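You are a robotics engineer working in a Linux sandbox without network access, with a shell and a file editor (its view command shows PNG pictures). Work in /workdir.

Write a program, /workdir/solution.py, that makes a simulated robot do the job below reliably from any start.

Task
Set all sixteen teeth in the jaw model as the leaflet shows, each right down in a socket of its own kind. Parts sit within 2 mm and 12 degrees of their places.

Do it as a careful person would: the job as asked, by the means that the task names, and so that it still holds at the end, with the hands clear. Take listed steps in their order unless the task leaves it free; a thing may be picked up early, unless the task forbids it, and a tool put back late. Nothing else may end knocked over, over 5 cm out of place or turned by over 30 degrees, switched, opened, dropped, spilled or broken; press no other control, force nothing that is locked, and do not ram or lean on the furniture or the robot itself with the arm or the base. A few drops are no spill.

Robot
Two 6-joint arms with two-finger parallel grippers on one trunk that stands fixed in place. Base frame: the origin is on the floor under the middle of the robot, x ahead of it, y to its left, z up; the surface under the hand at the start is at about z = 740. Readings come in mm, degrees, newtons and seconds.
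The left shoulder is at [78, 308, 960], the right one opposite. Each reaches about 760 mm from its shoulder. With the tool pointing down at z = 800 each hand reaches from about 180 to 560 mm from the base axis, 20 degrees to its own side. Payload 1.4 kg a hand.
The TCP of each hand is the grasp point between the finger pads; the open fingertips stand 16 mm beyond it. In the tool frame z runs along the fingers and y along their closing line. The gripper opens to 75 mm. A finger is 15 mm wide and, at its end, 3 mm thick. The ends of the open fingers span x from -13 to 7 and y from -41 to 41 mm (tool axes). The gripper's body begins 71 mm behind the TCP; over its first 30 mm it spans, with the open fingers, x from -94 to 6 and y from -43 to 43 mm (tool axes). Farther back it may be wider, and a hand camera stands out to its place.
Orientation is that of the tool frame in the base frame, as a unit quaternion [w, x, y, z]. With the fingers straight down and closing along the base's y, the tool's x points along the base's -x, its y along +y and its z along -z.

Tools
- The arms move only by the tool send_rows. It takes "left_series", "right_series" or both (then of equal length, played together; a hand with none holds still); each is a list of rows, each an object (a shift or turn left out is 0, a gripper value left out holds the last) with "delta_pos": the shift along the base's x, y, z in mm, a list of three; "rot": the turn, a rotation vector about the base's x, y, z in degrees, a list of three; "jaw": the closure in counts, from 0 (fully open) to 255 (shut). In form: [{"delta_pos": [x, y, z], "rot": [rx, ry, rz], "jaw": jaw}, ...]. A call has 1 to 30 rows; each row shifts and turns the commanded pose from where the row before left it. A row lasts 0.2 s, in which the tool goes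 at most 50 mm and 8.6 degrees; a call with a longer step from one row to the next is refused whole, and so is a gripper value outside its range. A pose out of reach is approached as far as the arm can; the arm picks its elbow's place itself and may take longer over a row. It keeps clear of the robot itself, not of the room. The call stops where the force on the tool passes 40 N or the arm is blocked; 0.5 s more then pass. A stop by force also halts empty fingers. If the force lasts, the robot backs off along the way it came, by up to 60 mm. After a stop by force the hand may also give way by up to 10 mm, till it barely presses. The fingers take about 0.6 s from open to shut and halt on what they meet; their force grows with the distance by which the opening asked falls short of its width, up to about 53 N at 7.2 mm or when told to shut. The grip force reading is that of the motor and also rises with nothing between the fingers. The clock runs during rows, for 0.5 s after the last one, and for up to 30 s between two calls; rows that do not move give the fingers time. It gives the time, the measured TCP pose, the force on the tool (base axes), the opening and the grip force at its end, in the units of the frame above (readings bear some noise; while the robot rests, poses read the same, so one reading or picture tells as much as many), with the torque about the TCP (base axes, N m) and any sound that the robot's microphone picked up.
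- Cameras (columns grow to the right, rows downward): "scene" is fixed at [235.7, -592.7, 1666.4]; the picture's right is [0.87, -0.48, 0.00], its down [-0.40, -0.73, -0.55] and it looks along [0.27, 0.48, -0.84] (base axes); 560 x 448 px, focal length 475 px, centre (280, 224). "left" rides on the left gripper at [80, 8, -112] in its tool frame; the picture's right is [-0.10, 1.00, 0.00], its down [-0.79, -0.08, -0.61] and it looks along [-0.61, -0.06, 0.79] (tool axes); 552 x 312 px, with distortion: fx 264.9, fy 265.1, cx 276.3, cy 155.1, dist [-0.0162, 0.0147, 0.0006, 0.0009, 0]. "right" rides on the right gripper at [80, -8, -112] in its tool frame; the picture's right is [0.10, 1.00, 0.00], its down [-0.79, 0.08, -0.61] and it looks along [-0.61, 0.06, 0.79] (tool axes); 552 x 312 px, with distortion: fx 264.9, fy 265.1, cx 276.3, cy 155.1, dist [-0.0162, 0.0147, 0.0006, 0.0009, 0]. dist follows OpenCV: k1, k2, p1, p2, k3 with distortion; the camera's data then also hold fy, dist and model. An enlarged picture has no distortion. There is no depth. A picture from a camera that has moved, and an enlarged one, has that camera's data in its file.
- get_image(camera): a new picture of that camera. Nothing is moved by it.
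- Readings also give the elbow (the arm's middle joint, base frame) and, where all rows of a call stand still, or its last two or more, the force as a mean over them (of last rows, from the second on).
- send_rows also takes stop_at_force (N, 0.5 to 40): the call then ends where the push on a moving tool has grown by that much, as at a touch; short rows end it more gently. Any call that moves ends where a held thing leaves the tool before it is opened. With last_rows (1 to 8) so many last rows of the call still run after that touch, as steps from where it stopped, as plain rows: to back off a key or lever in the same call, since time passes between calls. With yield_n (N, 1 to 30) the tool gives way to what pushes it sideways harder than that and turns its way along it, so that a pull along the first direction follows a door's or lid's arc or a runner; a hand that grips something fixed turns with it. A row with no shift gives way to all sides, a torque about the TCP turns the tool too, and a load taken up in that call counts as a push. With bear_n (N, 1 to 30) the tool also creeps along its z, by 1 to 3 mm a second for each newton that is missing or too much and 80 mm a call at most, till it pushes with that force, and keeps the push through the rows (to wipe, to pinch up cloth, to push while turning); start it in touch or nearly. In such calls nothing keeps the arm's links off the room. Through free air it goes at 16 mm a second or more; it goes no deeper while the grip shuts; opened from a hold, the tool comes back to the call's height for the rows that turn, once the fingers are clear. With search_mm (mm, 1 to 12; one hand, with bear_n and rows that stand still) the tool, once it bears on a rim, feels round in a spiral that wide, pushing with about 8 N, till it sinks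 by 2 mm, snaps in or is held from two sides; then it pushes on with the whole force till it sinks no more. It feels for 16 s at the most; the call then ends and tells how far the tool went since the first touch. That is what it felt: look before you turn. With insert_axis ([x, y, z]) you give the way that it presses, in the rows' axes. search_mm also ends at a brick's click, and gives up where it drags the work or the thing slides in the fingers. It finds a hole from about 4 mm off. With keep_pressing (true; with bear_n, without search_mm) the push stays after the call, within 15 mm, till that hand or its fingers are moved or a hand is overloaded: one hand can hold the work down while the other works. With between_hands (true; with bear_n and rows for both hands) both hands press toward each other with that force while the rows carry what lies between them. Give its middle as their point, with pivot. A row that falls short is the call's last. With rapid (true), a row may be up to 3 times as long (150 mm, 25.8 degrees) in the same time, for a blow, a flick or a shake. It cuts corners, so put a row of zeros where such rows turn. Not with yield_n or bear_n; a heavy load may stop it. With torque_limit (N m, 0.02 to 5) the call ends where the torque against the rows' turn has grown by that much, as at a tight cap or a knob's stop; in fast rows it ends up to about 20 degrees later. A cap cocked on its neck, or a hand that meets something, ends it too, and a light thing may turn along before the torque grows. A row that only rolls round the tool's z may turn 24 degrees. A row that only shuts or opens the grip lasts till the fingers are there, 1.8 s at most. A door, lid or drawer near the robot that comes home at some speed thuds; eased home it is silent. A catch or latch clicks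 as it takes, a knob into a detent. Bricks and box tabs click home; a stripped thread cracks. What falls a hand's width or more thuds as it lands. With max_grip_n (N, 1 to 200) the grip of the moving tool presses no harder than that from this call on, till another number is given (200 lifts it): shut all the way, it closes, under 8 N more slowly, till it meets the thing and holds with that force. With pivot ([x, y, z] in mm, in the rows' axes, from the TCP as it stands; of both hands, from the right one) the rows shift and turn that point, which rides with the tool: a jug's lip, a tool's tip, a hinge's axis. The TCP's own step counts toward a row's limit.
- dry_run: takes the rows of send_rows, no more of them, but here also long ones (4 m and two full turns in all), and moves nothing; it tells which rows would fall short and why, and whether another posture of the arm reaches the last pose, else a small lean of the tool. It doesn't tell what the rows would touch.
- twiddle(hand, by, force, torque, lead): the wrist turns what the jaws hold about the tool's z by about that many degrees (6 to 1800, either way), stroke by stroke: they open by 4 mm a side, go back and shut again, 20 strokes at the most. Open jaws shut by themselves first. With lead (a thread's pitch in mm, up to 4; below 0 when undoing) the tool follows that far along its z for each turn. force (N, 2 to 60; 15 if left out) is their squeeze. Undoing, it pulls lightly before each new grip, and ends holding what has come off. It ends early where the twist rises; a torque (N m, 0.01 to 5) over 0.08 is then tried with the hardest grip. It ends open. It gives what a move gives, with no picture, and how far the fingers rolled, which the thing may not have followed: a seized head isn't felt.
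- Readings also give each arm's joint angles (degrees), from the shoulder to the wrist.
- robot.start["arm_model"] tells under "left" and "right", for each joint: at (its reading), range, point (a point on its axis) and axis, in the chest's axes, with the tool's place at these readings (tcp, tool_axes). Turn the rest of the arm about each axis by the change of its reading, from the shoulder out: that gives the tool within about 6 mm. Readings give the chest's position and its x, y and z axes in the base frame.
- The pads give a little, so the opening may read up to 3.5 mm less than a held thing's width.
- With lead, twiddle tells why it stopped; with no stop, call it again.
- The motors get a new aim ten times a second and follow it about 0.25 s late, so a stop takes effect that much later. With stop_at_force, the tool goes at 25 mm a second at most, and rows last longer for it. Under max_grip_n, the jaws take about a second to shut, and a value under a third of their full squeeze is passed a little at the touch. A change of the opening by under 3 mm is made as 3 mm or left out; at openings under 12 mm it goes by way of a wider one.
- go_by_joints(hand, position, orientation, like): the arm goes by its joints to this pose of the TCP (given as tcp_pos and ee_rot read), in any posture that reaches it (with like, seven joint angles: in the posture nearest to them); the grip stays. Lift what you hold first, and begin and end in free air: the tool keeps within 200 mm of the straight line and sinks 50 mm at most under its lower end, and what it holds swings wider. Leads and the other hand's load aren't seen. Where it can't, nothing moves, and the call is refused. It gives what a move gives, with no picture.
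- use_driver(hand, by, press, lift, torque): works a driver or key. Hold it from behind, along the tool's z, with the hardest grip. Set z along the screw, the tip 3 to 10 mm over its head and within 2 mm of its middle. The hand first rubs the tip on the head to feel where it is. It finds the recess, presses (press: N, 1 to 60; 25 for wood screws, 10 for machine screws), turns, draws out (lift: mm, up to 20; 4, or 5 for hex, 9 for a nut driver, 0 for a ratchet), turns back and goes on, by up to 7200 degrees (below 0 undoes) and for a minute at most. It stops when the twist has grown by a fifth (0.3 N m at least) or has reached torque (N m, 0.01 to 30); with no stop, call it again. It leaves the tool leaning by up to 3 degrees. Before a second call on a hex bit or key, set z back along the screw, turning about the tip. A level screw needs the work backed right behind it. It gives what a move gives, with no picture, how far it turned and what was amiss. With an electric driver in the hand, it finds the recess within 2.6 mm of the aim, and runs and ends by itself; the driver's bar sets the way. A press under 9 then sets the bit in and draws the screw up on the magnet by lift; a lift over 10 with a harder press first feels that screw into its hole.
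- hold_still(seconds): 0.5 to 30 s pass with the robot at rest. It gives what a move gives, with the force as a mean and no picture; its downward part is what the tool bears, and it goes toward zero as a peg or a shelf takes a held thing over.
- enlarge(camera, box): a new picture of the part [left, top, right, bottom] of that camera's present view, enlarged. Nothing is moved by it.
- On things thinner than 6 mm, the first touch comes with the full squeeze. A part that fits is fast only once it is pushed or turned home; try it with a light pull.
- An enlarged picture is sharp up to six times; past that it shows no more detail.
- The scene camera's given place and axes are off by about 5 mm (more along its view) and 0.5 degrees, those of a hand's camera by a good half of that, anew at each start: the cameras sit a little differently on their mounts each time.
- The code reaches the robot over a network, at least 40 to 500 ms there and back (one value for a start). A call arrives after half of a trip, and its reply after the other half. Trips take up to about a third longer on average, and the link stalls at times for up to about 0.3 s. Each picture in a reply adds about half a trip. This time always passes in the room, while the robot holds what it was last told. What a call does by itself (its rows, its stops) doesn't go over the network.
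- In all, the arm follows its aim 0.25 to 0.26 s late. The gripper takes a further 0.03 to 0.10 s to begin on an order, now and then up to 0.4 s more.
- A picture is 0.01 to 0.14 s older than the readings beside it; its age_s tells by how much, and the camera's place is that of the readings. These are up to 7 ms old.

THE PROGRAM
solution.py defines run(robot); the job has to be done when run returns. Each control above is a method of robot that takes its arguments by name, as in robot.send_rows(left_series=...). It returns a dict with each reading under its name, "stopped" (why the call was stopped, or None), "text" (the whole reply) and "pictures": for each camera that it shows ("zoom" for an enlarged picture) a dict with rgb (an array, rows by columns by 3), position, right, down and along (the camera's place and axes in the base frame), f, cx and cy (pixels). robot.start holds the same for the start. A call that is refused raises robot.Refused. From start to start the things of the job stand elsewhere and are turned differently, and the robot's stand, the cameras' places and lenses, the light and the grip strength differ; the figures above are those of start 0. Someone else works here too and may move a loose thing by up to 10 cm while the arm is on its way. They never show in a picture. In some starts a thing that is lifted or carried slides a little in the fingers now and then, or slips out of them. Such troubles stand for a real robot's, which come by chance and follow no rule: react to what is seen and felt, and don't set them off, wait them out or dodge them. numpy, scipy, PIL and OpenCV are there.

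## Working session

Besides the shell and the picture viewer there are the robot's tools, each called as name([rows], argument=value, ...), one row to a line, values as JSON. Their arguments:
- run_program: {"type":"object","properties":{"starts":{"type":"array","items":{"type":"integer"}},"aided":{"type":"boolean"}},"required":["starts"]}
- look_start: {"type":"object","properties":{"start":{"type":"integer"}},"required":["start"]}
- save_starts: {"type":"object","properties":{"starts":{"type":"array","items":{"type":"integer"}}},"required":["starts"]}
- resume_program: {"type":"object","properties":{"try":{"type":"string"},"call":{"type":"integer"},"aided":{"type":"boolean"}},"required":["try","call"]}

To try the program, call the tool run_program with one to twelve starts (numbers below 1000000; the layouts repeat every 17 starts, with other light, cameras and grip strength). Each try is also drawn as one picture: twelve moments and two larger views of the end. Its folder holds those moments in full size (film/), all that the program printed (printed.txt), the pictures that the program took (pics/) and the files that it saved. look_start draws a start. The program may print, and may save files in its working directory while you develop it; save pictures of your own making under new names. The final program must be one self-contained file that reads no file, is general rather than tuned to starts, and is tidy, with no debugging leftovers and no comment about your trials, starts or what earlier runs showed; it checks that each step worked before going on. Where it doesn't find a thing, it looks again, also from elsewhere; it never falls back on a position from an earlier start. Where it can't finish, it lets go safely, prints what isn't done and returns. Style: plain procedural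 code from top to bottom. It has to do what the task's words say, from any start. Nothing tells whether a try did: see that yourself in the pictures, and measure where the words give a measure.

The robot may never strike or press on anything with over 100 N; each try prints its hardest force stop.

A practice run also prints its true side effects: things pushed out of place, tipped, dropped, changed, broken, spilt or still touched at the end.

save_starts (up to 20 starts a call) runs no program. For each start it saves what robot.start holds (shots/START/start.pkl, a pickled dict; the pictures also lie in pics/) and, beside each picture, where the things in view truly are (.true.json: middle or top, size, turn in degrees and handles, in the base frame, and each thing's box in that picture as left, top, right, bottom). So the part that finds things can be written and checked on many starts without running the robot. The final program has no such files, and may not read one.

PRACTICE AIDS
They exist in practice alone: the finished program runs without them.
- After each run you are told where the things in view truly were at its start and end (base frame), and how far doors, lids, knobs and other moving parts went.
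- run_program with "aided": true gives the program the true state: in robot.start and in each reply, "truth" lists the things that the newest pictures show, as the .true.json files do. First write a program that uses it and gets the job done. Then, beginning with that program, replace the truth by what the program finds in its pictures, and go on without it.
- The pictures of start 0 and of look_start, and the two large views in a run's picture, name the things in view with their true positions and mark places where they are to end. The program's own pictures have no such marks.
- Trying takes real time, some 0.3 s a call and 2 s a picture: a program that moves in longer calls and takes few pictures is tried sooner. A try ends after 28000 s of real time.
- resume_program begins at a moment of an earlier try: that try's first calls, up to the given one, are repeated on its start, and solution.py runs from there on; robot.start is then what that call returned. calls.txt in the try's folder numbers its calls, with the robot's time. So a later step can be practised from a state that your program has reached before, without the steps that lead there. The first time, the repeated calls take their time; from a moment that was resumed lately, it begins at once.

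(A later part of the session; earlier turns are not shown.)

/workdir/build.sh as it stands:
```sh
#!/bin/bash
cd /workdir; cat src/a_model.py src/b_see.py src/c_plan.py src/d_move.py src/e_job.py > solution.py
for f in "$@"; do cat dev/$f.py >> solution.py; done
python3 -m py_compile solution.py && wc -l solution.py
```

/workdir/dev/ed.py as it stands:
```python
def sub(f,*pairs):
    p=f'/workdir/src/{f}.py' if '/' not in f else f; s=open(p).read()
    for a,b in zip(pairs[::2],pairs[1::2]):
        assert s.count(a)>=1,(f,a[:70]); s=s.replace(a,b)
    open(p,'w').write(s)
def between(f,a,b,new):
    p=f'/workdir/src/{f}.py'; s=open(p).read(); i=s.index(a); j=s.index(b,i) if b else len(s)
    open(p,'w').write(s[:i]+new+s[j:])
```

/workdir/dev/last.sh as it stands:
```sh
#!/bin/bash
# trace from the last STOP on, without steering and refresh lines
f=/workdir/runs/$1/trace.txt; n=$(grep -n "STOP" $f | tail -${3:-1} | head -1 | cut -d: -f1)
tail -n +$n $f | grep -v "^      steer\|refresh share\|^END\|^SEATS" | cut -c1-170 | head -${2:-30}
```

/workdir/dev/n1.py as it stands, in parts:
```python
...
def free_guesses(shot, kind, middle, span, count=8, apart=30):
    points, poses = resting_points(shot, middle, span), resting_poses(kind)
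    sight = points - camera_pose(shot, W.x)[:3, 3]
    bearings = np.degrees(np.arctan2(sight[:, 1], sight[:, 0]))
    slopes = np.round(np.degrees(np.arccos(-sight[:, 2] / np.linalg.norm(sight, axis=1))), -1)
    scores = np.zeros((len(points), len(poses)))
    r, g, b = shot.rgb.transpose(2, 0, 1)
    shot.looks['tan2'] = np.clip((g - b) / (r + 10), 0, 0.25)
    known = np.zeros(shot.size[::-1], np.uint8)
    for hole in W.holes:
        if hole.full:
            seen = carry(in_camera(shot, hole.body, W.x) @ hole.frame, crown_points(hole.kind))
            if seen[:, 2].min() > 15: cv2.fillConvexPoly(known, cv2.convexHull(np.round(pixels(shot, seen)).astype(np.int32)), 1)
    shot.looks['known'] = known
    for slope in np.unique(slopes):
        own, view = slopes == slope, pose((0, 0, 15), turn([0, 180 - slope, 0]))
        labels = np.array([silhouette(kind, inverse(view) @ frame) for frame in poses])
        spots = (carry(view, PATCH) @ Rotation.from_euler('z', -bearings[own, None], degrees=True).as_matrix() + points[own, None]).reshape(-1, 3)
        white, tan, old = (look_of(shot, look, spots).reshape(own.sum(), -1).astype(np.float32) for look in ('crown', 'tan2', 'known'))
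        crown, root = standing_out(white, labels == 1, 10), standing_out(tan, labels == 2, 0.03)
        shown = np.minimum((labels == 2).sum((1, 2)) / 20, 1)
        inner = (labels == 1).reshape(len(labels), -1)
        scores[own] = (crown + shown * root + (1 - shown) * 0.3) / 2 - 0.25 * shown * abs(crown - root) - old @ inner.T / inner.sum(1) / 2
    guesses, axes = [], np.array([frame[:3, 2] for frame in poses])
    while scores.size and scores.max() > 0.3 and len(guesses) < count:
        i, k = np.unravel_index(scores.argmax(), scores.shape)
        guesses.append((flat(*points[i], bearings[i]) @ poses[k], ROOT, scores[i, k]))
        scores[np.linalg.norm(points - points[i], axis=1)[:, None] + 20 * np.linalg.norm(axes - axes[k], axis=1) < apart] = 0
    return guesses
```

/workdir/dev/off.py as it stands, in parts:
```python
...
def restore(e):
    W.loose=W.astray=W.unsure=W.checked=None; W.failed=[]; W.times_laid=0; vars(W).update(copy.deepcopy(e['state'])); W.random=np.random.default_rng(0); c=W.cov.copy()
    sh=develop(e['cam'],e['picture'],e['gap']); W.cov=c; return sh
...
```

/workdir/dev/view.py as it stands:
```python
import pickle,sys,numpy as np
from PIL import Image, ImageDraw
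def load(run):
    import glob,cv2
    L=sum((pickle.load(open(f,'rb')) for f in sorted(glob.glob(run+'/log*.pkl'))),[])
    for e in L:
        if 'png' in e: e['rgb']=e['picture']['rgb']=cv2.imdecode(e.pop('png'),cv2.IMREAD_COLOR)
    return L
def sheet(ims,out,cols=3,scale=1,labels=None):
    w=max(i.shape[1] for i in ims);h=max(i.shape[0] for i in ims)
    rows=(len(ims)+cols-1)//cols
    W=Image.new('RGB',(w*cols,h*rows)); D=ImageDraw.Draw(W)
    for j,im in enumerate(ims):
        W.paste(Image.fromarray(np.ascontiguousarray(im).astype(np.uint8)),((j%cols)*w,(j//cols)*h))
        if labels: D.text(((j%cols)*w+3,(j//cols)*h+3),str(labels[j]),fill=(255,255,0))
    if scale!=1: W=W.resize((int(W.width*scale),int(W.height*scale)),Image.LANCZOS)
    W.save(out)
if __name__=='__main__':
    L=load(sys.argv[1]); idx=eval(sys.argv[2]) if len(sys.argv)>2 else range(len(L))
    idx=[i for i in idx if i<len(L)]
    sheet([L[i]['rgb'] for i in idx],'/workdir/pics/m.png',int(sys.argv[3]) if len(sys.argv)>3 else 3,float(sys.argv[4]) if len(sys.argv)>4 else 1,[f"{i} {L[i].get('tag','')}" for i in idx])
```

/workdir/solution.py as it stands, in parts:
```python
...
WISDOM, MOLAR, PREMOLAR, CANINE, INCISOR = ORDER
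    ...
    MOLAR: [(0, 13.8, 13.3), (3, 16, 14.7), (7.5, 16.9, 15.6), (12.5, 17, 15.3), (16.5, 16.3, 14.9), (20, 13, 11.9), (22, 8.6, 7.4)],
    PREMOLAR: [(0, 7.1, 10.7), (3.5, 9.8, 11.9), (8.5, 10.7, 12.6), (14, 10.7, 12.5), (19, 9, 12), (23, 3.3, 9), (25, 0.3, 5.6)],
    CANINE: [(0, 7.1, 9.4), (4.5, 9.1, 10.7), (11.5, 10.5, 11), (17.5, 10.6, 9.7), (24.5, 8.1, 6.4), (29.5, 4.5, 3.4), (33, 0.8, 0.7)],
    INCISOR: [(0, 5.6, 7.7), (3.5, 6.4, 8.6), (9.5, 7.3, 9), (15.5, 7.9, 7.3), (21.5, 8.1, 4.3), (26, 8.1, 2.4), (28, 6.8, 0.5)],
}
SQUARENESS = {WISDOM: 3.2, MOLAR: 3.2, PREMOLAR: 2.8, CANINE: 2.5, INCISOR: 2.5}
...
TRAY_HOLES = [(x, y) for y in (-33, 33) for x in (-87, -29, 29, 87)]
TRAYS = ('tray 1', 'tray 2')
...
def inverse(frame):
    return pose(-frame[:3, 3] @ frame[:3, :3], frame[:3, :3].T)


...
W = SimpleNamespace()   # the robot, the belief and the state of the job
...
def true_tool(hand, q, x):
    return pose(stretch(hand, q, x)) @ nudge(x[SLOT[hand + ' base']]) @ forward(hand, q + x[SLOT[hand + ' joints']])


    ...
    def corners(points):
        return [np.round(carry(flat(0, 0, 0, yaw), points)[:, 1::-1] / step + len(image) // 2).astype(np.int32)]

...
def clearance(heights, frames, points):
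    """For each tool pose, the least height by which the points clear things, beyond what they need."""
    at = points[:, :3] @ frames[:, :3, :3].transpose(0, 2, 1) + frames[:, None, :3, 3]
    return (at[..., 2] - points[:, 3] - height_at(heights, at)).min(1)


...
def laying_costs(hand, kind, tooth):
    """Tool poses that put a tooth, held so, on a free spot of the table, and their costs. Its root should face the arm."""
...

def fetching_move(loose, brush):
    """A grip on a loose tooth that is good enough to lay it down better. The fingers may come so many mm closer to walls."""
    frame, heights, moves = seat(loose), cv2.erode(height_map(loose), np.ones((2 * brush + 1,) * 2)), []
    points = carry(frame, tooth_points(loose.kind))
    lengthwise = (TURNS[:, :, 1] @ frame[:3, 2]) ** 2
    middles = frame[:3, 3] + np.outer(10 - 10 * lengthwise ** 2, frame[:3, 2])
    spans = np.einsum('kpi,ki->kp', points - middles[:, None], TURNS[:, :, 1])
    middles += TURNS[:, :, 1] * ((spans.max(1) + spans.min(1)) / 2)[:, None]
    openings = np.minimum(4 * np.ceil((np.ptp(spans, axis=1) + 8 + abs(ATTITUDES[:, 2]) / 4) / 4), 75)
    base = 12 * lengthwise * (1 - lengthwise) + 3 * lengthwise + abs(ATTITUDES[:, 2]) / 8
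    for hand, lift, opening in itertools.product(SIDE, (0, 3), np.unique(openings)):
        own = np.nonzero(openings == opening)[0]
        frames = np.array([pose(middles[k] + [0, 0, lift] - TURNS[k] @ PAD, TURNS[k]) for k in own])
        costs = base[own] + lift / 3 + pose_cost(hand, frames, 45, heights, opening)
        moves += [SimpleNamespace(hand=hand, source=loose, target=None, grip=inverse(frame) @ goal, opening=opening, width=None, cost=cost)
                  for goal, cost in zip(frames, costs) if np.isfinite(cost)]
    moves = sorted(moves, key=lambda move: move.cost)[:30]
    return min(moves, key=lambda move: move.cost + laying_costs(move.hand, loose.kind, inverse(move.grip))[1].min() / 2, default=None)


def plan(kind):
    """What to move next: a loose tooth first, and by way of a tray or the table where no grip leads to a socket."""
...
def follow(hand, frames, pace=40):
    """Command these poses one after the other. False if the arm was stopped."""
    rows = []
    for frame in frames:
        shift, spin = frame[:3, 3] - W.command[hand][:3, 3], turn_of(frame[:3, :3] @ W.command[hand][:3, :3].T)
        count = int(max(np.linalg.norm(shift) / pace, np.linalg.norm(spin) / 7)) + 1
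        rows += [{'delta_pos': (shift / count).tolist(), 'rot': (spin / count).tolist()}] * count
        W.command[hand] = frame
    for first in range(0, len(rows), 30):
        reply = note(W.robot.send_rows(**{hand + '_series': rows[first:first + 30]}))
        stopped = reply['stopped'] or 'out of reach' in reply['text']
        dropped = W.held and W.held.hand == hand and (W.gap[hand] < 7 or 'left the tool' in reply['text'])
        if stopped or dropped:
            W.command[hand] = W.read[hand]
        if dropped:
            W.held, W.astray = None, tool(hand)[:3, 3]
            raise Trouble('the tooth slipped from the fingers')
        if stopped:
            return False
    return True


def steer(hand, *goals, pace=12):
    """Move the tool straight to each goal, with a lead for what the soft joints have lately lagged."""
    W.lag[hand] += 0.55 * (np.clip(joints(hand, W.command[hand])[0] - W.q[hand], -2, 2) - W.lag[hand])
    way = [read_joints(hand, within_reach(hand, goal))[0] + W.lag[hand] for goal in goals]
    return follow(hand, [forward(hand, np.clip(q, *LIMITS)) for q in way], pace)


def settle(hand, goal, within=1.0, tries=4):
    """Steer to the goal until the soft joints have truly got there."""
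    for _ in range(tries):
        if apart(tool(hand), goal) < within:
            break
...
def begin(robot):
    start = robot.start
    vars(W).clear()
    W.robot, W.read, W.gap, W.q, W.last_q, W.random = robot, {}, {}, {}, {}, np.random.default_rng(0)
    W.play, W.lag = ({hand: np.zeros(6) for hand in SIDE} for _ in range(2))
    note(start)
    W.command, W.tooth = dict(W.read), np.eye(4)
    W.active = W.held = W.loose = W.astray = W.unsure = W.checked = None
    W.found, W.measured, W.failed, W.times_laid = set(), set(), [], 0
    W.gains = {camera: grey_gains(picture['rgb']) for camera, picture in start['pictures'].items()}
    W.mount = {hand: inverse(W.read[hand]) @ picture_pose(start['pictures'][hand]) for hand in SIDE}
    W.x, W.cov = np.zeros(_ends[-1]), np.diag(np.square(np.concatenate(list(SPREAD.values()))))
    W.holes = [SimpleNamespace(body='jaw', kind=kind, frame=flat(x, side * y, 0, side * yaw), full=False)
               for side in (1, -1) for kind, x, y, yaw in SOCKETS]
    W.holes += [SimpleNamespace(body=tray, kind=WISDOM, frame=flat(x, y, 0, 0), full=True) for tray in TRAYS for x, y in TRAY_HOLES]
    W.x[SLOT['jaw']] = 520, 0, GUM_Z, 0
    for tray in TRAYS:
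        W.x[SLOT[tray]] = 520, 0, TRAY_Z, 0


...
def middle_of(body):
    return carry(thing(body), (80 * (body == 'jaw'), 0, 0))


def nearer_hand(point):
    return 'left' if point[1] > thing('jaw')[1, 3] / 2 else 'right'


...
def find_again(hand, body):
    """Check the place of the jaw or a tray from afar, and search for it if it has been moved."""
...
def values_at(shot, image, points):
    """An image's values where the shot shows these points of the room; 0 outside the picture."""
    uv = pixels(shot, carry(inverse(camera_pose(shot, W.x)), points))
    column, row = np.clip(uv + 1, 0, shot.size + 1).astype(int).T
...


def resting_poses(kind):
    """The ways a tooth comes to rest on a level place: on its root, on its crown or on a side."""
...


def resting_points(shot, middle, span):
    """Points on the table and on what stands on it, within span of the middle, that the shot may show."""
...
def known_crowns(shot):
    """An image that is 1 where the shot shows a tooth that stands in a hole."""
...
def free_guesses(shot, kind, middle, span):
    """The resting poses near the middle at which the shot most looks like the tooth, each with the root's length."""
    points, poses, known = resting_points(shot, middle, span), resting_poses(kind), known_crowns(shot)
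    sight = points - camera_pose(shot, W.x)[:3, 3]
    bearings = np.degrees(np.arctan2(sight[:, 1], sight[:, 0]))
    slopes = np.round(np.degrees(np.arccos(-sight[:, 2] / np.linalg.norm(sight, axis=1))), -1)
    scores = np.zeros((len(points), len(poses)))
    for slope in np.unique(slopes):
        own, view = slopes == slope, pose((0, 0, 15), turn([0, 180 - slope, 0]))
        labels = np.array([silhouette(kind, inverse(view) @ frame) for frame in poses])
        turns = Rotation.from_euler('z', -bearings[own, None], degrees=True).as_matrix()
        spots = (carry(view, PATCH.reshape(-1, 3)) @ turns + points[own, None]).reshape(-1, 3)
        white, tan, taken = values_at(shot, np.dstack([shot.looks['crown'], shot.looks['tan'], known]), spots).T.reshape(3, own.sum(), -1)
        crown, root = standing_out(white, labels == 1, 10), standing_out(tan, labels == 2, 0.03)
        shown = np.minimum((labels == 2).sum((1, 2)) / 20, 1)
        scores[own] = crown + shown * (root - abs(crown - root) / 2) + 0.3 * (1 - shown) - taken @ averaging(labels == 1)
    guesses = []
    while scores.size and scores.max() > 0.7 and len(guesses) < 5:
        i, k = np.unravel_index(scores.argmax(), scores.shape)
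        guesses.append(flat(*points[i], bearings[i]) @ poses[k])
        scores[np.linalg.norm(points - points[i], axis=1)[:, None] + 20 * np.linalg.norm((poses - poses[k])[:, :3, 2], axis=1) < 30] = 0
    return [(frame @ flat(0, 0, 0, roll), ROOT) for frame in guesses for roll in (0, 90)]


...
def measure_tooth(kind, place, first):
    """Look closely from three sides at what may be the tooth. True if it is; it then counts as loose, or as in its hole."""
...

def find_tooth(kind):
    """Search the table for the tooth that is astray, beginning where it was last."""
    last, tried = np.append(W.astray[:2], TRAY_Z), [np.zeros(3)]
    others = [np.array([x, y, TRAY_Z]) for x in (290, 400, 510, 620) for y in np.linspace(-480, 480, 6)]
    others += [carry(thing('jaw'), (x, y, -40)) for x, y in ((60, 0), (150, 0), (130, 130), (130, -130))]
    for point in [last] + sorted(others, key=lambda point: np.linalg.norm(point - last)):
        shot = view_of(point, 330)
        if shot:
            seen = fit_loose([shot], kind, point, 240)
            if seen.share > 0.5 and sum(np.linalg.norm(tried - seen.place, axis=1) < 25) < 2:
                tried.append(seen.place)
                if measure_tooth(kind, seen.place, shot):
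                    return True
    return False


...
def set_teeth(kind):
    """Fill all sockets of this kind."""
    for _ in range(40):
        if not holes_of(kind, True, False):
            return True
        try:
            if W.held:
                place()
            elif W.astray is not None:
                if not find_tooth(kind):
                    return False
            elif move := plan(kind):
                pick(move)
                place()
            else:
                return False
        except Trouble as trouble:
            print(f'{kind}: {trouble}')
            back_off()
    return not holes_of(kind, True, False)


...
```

View /workdir/pics/m.png

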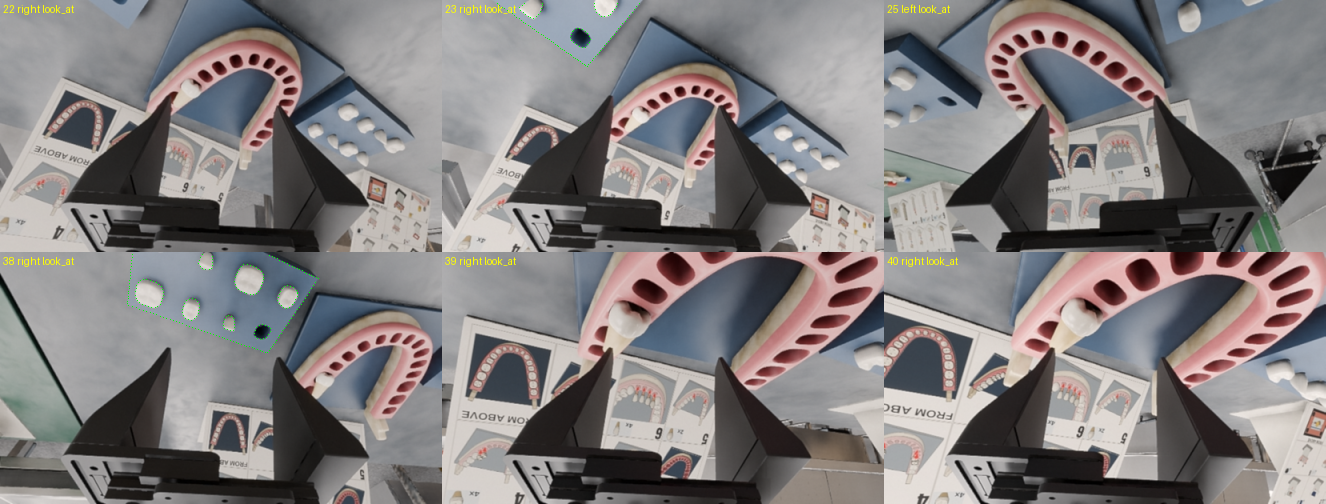

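```bash
cd /workdir && grep -n "SHOVE\|STOP\|WILL" runs/023_start12/trace.txt | cut -c1-140; grep -n "SHOVE\|STOP\|WILL" runs/023_start3/trace.txt | cut -c1-140; grep -v "^      steer" runs/023_start5/trace.txt | cut -c1-200 | grep -B3 -A2 "did not close\|tooth does not look" | tail -50
```

```text
19:WILL DROP after 24
31:SHOVE jaw [491.91  -5.39 801.82  -0.35] [59.57 56.63  0.    8.63]
32:   STOP stopped in row 1: the held thing left the tool time: 127.5 left_tcp_pos: [171.1, 500.7, 1009.4] left_ee_rot: [0.002, -0.499, 0.86
19:WILL DROP after 29
32:   STOP stopped in row 1: the held thing left the tool time: 115.6 left_tcp_pos: [172.0, 499.5, 1009.4] left_ee_rot: [0.0, -0.498, 0.867,
88:SHOVE tray 2 [ 377.77 -390.16  776.19 -115.88] [51.64 84.59  0.   14.13]
95:WILL DROP after 27
108:   STOP stopped in row 1: the held thing left the tool time: 286.3 left_tcp_pos: [172.0, 499.5, 1009.4] left_ee_rot: [0.0, -0.498, 0.867
```

```bash
cd /workdir && dev/last.sh 023_start5 200 | grep "PICK\|MEASURE\|LAY\|CHECK" | cut -c1-175 | head -30
```

```text
  MEASURE_TOOTH [6.0s call 732] False at [529.85 -17.6  761.02] -> 
  MEASURE_TOOTH [5.5s call 740] False at [534.11 -18.31 761.43] -> 
  MEASURE_TOOTH [5.4s call 748] False at [602.02 -43.55 766.1 ] -> 
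  MEASURE_TOOTH [5.7s call 760] False at [483.39  41.64 762.29] -> 
  MEASURE_TOOTH [2.3s call 778] False at [678.74  -8.08 810.47] -> 
  MEASURE_TOOTH [2.5s call 788] False at [681.69  -8.66 811.17] -> 
  MEASURE_TOOTH [4.5s call 798] False at [533.4  156.95 811.67] -> 
  MEASURE_TOOTH [2.4s call 807] True at [ 710.15 -122.32  747.06] -> [ 707.75 -119.6   746.  ] axis [-0.99 -0.07  0.13] loose True
PICK call 807 t 1611.3 right loose(root 27.7) -> None grip rot [135.62  23.98  40.4 ] open 48 cost 23.4 seat [ 707.75 -119.6   746.  ] axis [-0.99 -0.07  0.13] -> None
  MEASURE_TOOTH [2.3s call 833] True at [ 708.38 -123.66  747.3 ] -> [ 713.   -123.3   746.08] axis [-0.98 -0.1   0.14] loose True
PICK call 833 t 1653.0 right loose(root 27.7) -> None grip rot [-168.4    19.4   -45.12] open 32 cost 21.6 seat [ 713.   -123.3   746.08] axis [-0.98 -0.1   0.14] -> None
  MEASURE_TOOTH [2.0s call 849] True at [ 709.35 -124.32  747.49] -> [ 712.52 -124.15  746.07] axis [-0.99 -0.1   0.14] loose True
PICK call 849 t 1685.3 right loose(root 27.7) -> None grip rot [-168.68   20.31  -45.4 ] open 32 cost 29.8 seat [ 712.52 -124.15  746.07] axis [-0.99 -0.1   0.14] -> None
  MEASURE_TOOTH [2.4s call 865] True at [ 708.59 -124.09  746.89] -> [ 708.44 -124.29  746.04] axis [-0.99 -0.09  0.14] loose True
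PICK call 865 t 1717.3 right loose(root 27.7) -> None grip rot [-154.9    10.12  -44.49] open 36 cost 20.4 seat [ 708.44 -124.29  746.04] axis [-0.99 -0.09  0.14] -> None
  MEASURE_TOOTH [5.1s call 891] False at [657.12 -48.64 761.94] -> 
  MEASURE_TOOTH [5.6s call 899] False at [594.75 -41.46 764.22] -> 
  MEASURE_TOOTH [5.1s call 907] False at [555.11 -30.73 763.43] -> 
  MEASURE_TOOTH [1.6s call 915] True at [ 709.37 -123.58  748.64] -> [ 705.57 -119.79  746.27] axis [-0.99 -0.07  0.15] loose True
PICK call 915 t 1819.9 right loose(root 27.7) -> None grip rot [-170.24   25.87  -45.51] open 32 cost 43.5 seat [ 705.57 -119.79  746.27] axis [-0.99 -0.07  0.15] -> None
  MEASURE_TOOTH [1.6s call 931] True at [ 709.28 -121.07  746.03] -> [ 709.29 -119.47  746.13] axis [-0.99 -0.08  0.15] loose True
PICK call 931 t 1850.6 right loose(root 27.7) -> None grip rot [-169.86   18.97  -45.33] open 32 cost 52.9 seat [ 709.29 -119.47  746.13] axis [-0.99 -0.08  0.15] -> None
  MEASURE_TOOTH [1.9s call 947] True at [ 708.78 -121.44  747.22] -> [ 711.21 -120.96  746.12] axis [-0.99 -0.07  0.15] loose True
PICK call 947 t 1881.3 right loose(root 27.7) -> None grip rot [ -16.44 -149.2     4.04] open 32 cost 61.2 seat [ 711.21 -120.96  746.12] axis [-0.99 -0.07  0.15] -> None
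  LAY_DOWN [0.1s call 962] [ 325.   -100.    755.19]
  MEASURE_TOOTH [2.7s call 971] True at [319.23 -96.85 746.3 ] -> [318.44 -96.75 745.98] axis [ 0.52 -0.85  0.12] loose True
PICK call 971 t 1935.4 right loose(root 27.7) -> jaw#0:inc grip rot [-147.4     4.18   95.72] open 28 cost 15.8 seat [318.44 -96.75 745.98] axis [ 0.52 -0.85  0.12] -> [4
  CHECK_SEAT [0.0s call 1004] jaw#0:inc True
```

```bash
cd /workdir && cat > /tmp/e.py <<'E'
exec(open('/workdir/dev/ed.py').read())
sub('e_job','''def find_tooth(kind):
    """Search the table for''','''def search_table(kind):
    """Search the table for''',
'''                    return True
    return False


# ---------------------------------------------------------------- checking seats''','''                    return True
    return False


def find_tooth(kind):
    """Search for the tooth, and once more after making sure that jaw and trays are where they were."""
    if search_table(kind):
        return True
    for body in sorted(W.found):
        find_again(nearer_hand(middle_of(body)), body)
    return search_table(kind)


# ---------------------------------------------------------------- checking seats''',
'''                if not find_tooth(kind):
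                    return False''','''                if not find_tooth(kind):
                    print(f'{kind}: the tooth is not to be found')
                    return False''',
'''            else:
                return False
        except Trouble''','''            else:
                print(f'{kind}: no hand can bring the tooth to a socket')
                return False
        except Trouble''')
E
python3 /tmp/e.py; ./build.sh; python3 - <<'E'
import ast,re
s=open('/workdir/solution.py').read(); t=ast.parse(s)
names=[n.name for n in t.body if isinstance(n,(ast.FunctionDef,ast.ClassDef))]+[x.id for n in t.body if isinstance(n,ast.Assign) for tg in n.targets for x in ast.walk(tg) if isinstance(x,ast.Name)]
print('unused',[n for n in names if len(re.findall(r'\b'+n+r'\b',s))<2])
print('W attrs',{a:len(re.findall(r'W\.'+a+r'\b',s)) for a in sorted(set(re.findall(r'W\.(\w+)',s)))})
print(max(map(len,s.split('\n'))), sum(len(l)>130 for l in s.split('\n')))
print(re.findall(r'.*(?:open\(|pickle|truth|print\().*',s))
E
python3 -m pyflakes solution.py 2>&1 | head
```

```text
1441 solution.py
unused []
W attrs {'active': 7, 'astray': 10, 'checked': 5, 'command': 8, 'cov': 21, 'failed': 4, 'found': 6, 'gains': 2, 'gap': 12, 'held': 24, 'holes': 15, 'lag': 5, 'last_q': 3, 'loose': 32, 'measured': 3, 'mount': 7, 'play': 6, 'q': 5, 'random': 4, 'read': 6, 'robot': 7, 'times_laid': 4, 'tooth': 12, 'unsure': 4, 'x': 38}
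148 14
["                    print(f'{kind}: the tooth is not to be found')", "                print(f'{kind}: no hand can bring the tooth to a socket')", "            print(f'{kind}: {trouble}')", "            print('Stopped:', trouble)", "    print('Not set: ' + ', '.join(missing) if missing else 'All sixteen teeth are set.')"]
python3.13: No module named pyflakes
```

```bash
cd /workdir && awk 'length>130 {print FILENAME": "$0}' src/*.py
```

```text
src/a_model.py:     WISDOM: [(0, 10.8, 11.5), (2.5, 12.6, 12.5), (7, 13.5, 13.6), (11.5, 13.5, 13.4), (15.5, 12.8, 12.8), (18.5, 9.6, 9.7), (20, 6, 7.3)],
src/a_model.py:     MOLAR: [(0, 13.8, 13.3), (3, 16, 14.7), (7.5, 16.9, 15.6), (12.5, 17, 15.3), (16.5, 16.3, 14.9), (20, 13, 11.9), (22, 8.6, 7.4)],
src/a_model.py:     CANINE: [(0, 7.1, 9.4), (4.5, 9.1, 10.7), (11.5, 10.5, 11), (17.5, 10.6, 9.7), (24.5, 8.1, 6.4), (29.5, 4.5, 3.4), (33, 0.8, 0.7)],
src/a_model.py: FINGERTIP = np.array([(5.9, 0, 15.1), (-4.6, 0, 15.7), (6.6, 1, 15.6), (6.5, 2.9, 15.8), (-6, 1, 16), (7, 0, -8), (6.8, 6.5, -8), (-24.7, 0, -8.2)])
src/b_see.py:         slopes = {body: np.array([(in_camera(shot, body, x + 0.01 * eye[k]) - frames[body]) / 0.01 for k in used]) for body in bodies}
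src/c_plan.py:         points += [(x, side * (gap / 2 + y), z, 1.5) for x in np.linspace(back, 7, 4) for y in (0, thick / 2, thick) for side in (1, -1)]
src/c_plan.py:         moves += [SimpleNamespace(hand=hand, source=loose, target=None, grip=inverse(frame) @ goal, opening=opening, width=None, cost=cost)
src/c_plan.py:     return min(moves, key=lambda move: move.cost + laying_costs(move.hand, loose.kind, inverse(move.grip))[1].min() / 2, default=None)
src/c_plan.py:     return moves[np.argmin([move.cost + detour if move else np.inf for move, detour in zip(moves, (0, 6, 15 + 25 * W.times_laid))])]
src/d_move.py:         room = clearance(heights, np.array([true_tool(hand, q, W.x) for q in np.linspace(corners[1], corners[2], 40)]), points).min()
src/e_job.py:     W.holes += [SimpleNamespace(body=tray, kind=WISDOM, frame=flat(x, y, 0, 0), full=True) for tray in TRAYS for x, y in TRAY_HOLES]
src/e_job.py:         white, tan, taken = values_at(shot, np.dstack([shot.looks['crown'], shot.looks['tan'], known]), spots).T.reshape(3, own.sum(), -1)
src/e_job.py:         scores[np.linalg.norm(points - points[i], axis=1)[:, None] + 20 * np.linalg.norm((poses - poses[k])[:, :3, 2], axis=1) < 30] = 0
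src/e_job.py:         bright = [values_at(shot, shot.looks['crown'] - 70 * shot.looks['gum'] + 99 * shot.looks['bare root'], crown) > 70 for shot in shots]
```

```bash
cd /workdir && cat > /tmp/e.py <<'E'
exec(open('/workdir/dev/ed.py').read())
sub('a_model',
"(11.5, 13.5, 13.4), (15.5,","(11.5, 13.5, 13.4),\n             (15.5,",
"(12.5, 17, 15.3), (16.5,","(12.5, 17, 15.3),\n            (16.5,",
"(14, 10.7, 12.5), (19,","(14, 10.7, 12.5),\n               (19,",
"(17.5, 10.6, 9.7), (24.5,","(17.5, 10.6, 9.7),\n             (24.5,",
"(15.5, 7.9, 7.3), (21.5,","(15.5, 7.9, 7.3),\n              (21.5,",
"(-6, 1, 16), (7, 0, -8)","(-6, 1, 16),\n                      (7, 0, -8)")
sub('b_see',"for k in used]) for body in bodies}","for k in used])\n                  for body in bodies}")
sub('c_plan',"z, 1.5) for x in np.linspace(back, 7, 4) for y","z, 1.5)\n                   for x in np.linspace(back, 7, 4) for y",
"grip=inverse(frame) @ goal, opening=opening,","grip=inverse(frame) @ goal,\n                                  opening=opening,",
"""    return min(moves, key=lambda move: move.cost + laying_costs(move.hand, loose.kind, inverse(move.grip))[1].min() / 2, default=None)""",
"""    laying = [laying_costs(move.hand, loose.kind, inverse(move.grip))[1].min() for move in moves]
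    return cheapest(moves, np.divide(laying, 2))""",
"""    return moves[np.argmin([move.cost + detour if move else np.inf for move, detour in zip(moves, (0, 6, 15 + 25 * W.times_laid))])]""",
"""    return cheapest(moves, (0, 6, 15 + 25 * W.times_laid))""",
"def fetching_move(","""def cheapest(moves, extras):
    \"\"\"The move that costs least with its extra cost added, or None.\"\"\"
    costs = [move.cost + min(extra, 999) if move else np.inf for move, extra in zip(moves, extras)]
    return moves[np.argmin(costs)] if moves else None


def fetching_move(""")
sub('d_move',"""        room = clearance(heights, np.array([true_tool(hand, q, W.x) for q in np.linspace(corners[1], corners[2], 40)]), points).min()
""","""        frames = np.array([true_tool(hand, q, W.x) for q in np.linspace(corners[1], corners[2], 40)])
        room = clearance(heights, frames, points).min()
""")
sub('e_job',"full=True) for tray in TRAYS for x, y in TRAY_HOLES]","full=True)\n                for tray in TRAYS for x, y in TRAY_HOLES]",
"""    points, poses, known = resting_points(shot, middle, span), resting_poses(kind), known_crowns(shot)
""","""    points, poses = resting_points(shot, middle, span), resting_poses(kind)
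    layers = np.dstack([shot.looks['crown'], shot.looks['tan'], known_crowns(shot)])
""",
"values_at(shot, np.dstack([shot.looks['crown'], shot.looks['tan'], known]), spots)","values_at(shot, layers, spots)",
"""        scores[np.linalg.norm(points - points[i], axis=1)[:, None] + 20 * np.linalg.norm((poses - poses[k])[:, :3, 2], axis=1) < 30] = 0
""","""        shifted, tilted = np.linalg.norm(points - points[i], axis=1), np.linalg.norm((poses - poses[k])[:, :3, 2], axis=1)
        scores[shifted[:, None] + 20 * tilted < 30] = 0
""",
"""    guesses = []
    for hole in W.holes:
        crown = carry""","""    images = [shot.looks['crown'] - 70 * shot.looks['gum'] + 99 * shot.looks['bare root'] for shot in shots]
    guesses = []
    for hole in W.holes:
        crown = carry""",
"[values_at(shot, shot.looks['crown'] - 70 * shot.looks['gum'] + 99 * shot.looks['bare root'], crown) > 70 for shot in shots]",
"[values_at(shot, image, crown) > 70 for shot, image in zip(shots, images)]",
"""    W.active = W.held = W.loose = W.astray = W.unsure = W.checked = None
    W.found, W.measured, W.failed, W.times_laid = set(), set(), [], 0
""","""    W.active = None                         # the hand at work
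    W.held = W.loose = W.astray = None      # the tooth in hand; one that lies about; where one was lost
    W.unsure = W.checked = None             # a body to be looked for again; one that just has been
    W.found, W.measured = set(), set()      # bodies whose place is known; hands whose camera's place is
    W.failed, W.times_laid = [], 0          # tool poses of grips that have failed; how often the tooth was laid down
""")
E
python3 /tmp/e.py; ./build.sh; cp solution.py dev/final_a.py; cat > dev/t47.py <<'E'
exec(open('/workdir/dev/off.py').read())
L=load('/workdir/runs/021_start12')
for idx in ([41,42,43,44],):
    sh=[restore(L[i]) for i in idx]; restore(L[idx[-1]+1]); W.loose=None
    it=iter(sh[1:]); view_of=lambda *a: next(it)
    print(measure_tooth(WISDOM,np.array([513,131,752.8]),sh[0]),len(W.loose.walls)); m=plan(WISDOM); print(m and (m.cost,m.target,m.opening))
print(cheapest([],np.divide([],2)),cheapest([None,None],(0,1)))
E
python3 dev/t47.py
```

```text
1465 solution.py
True 4
(np.float64(4.6983733246846136), None, np.float64(56.0))
None None
```

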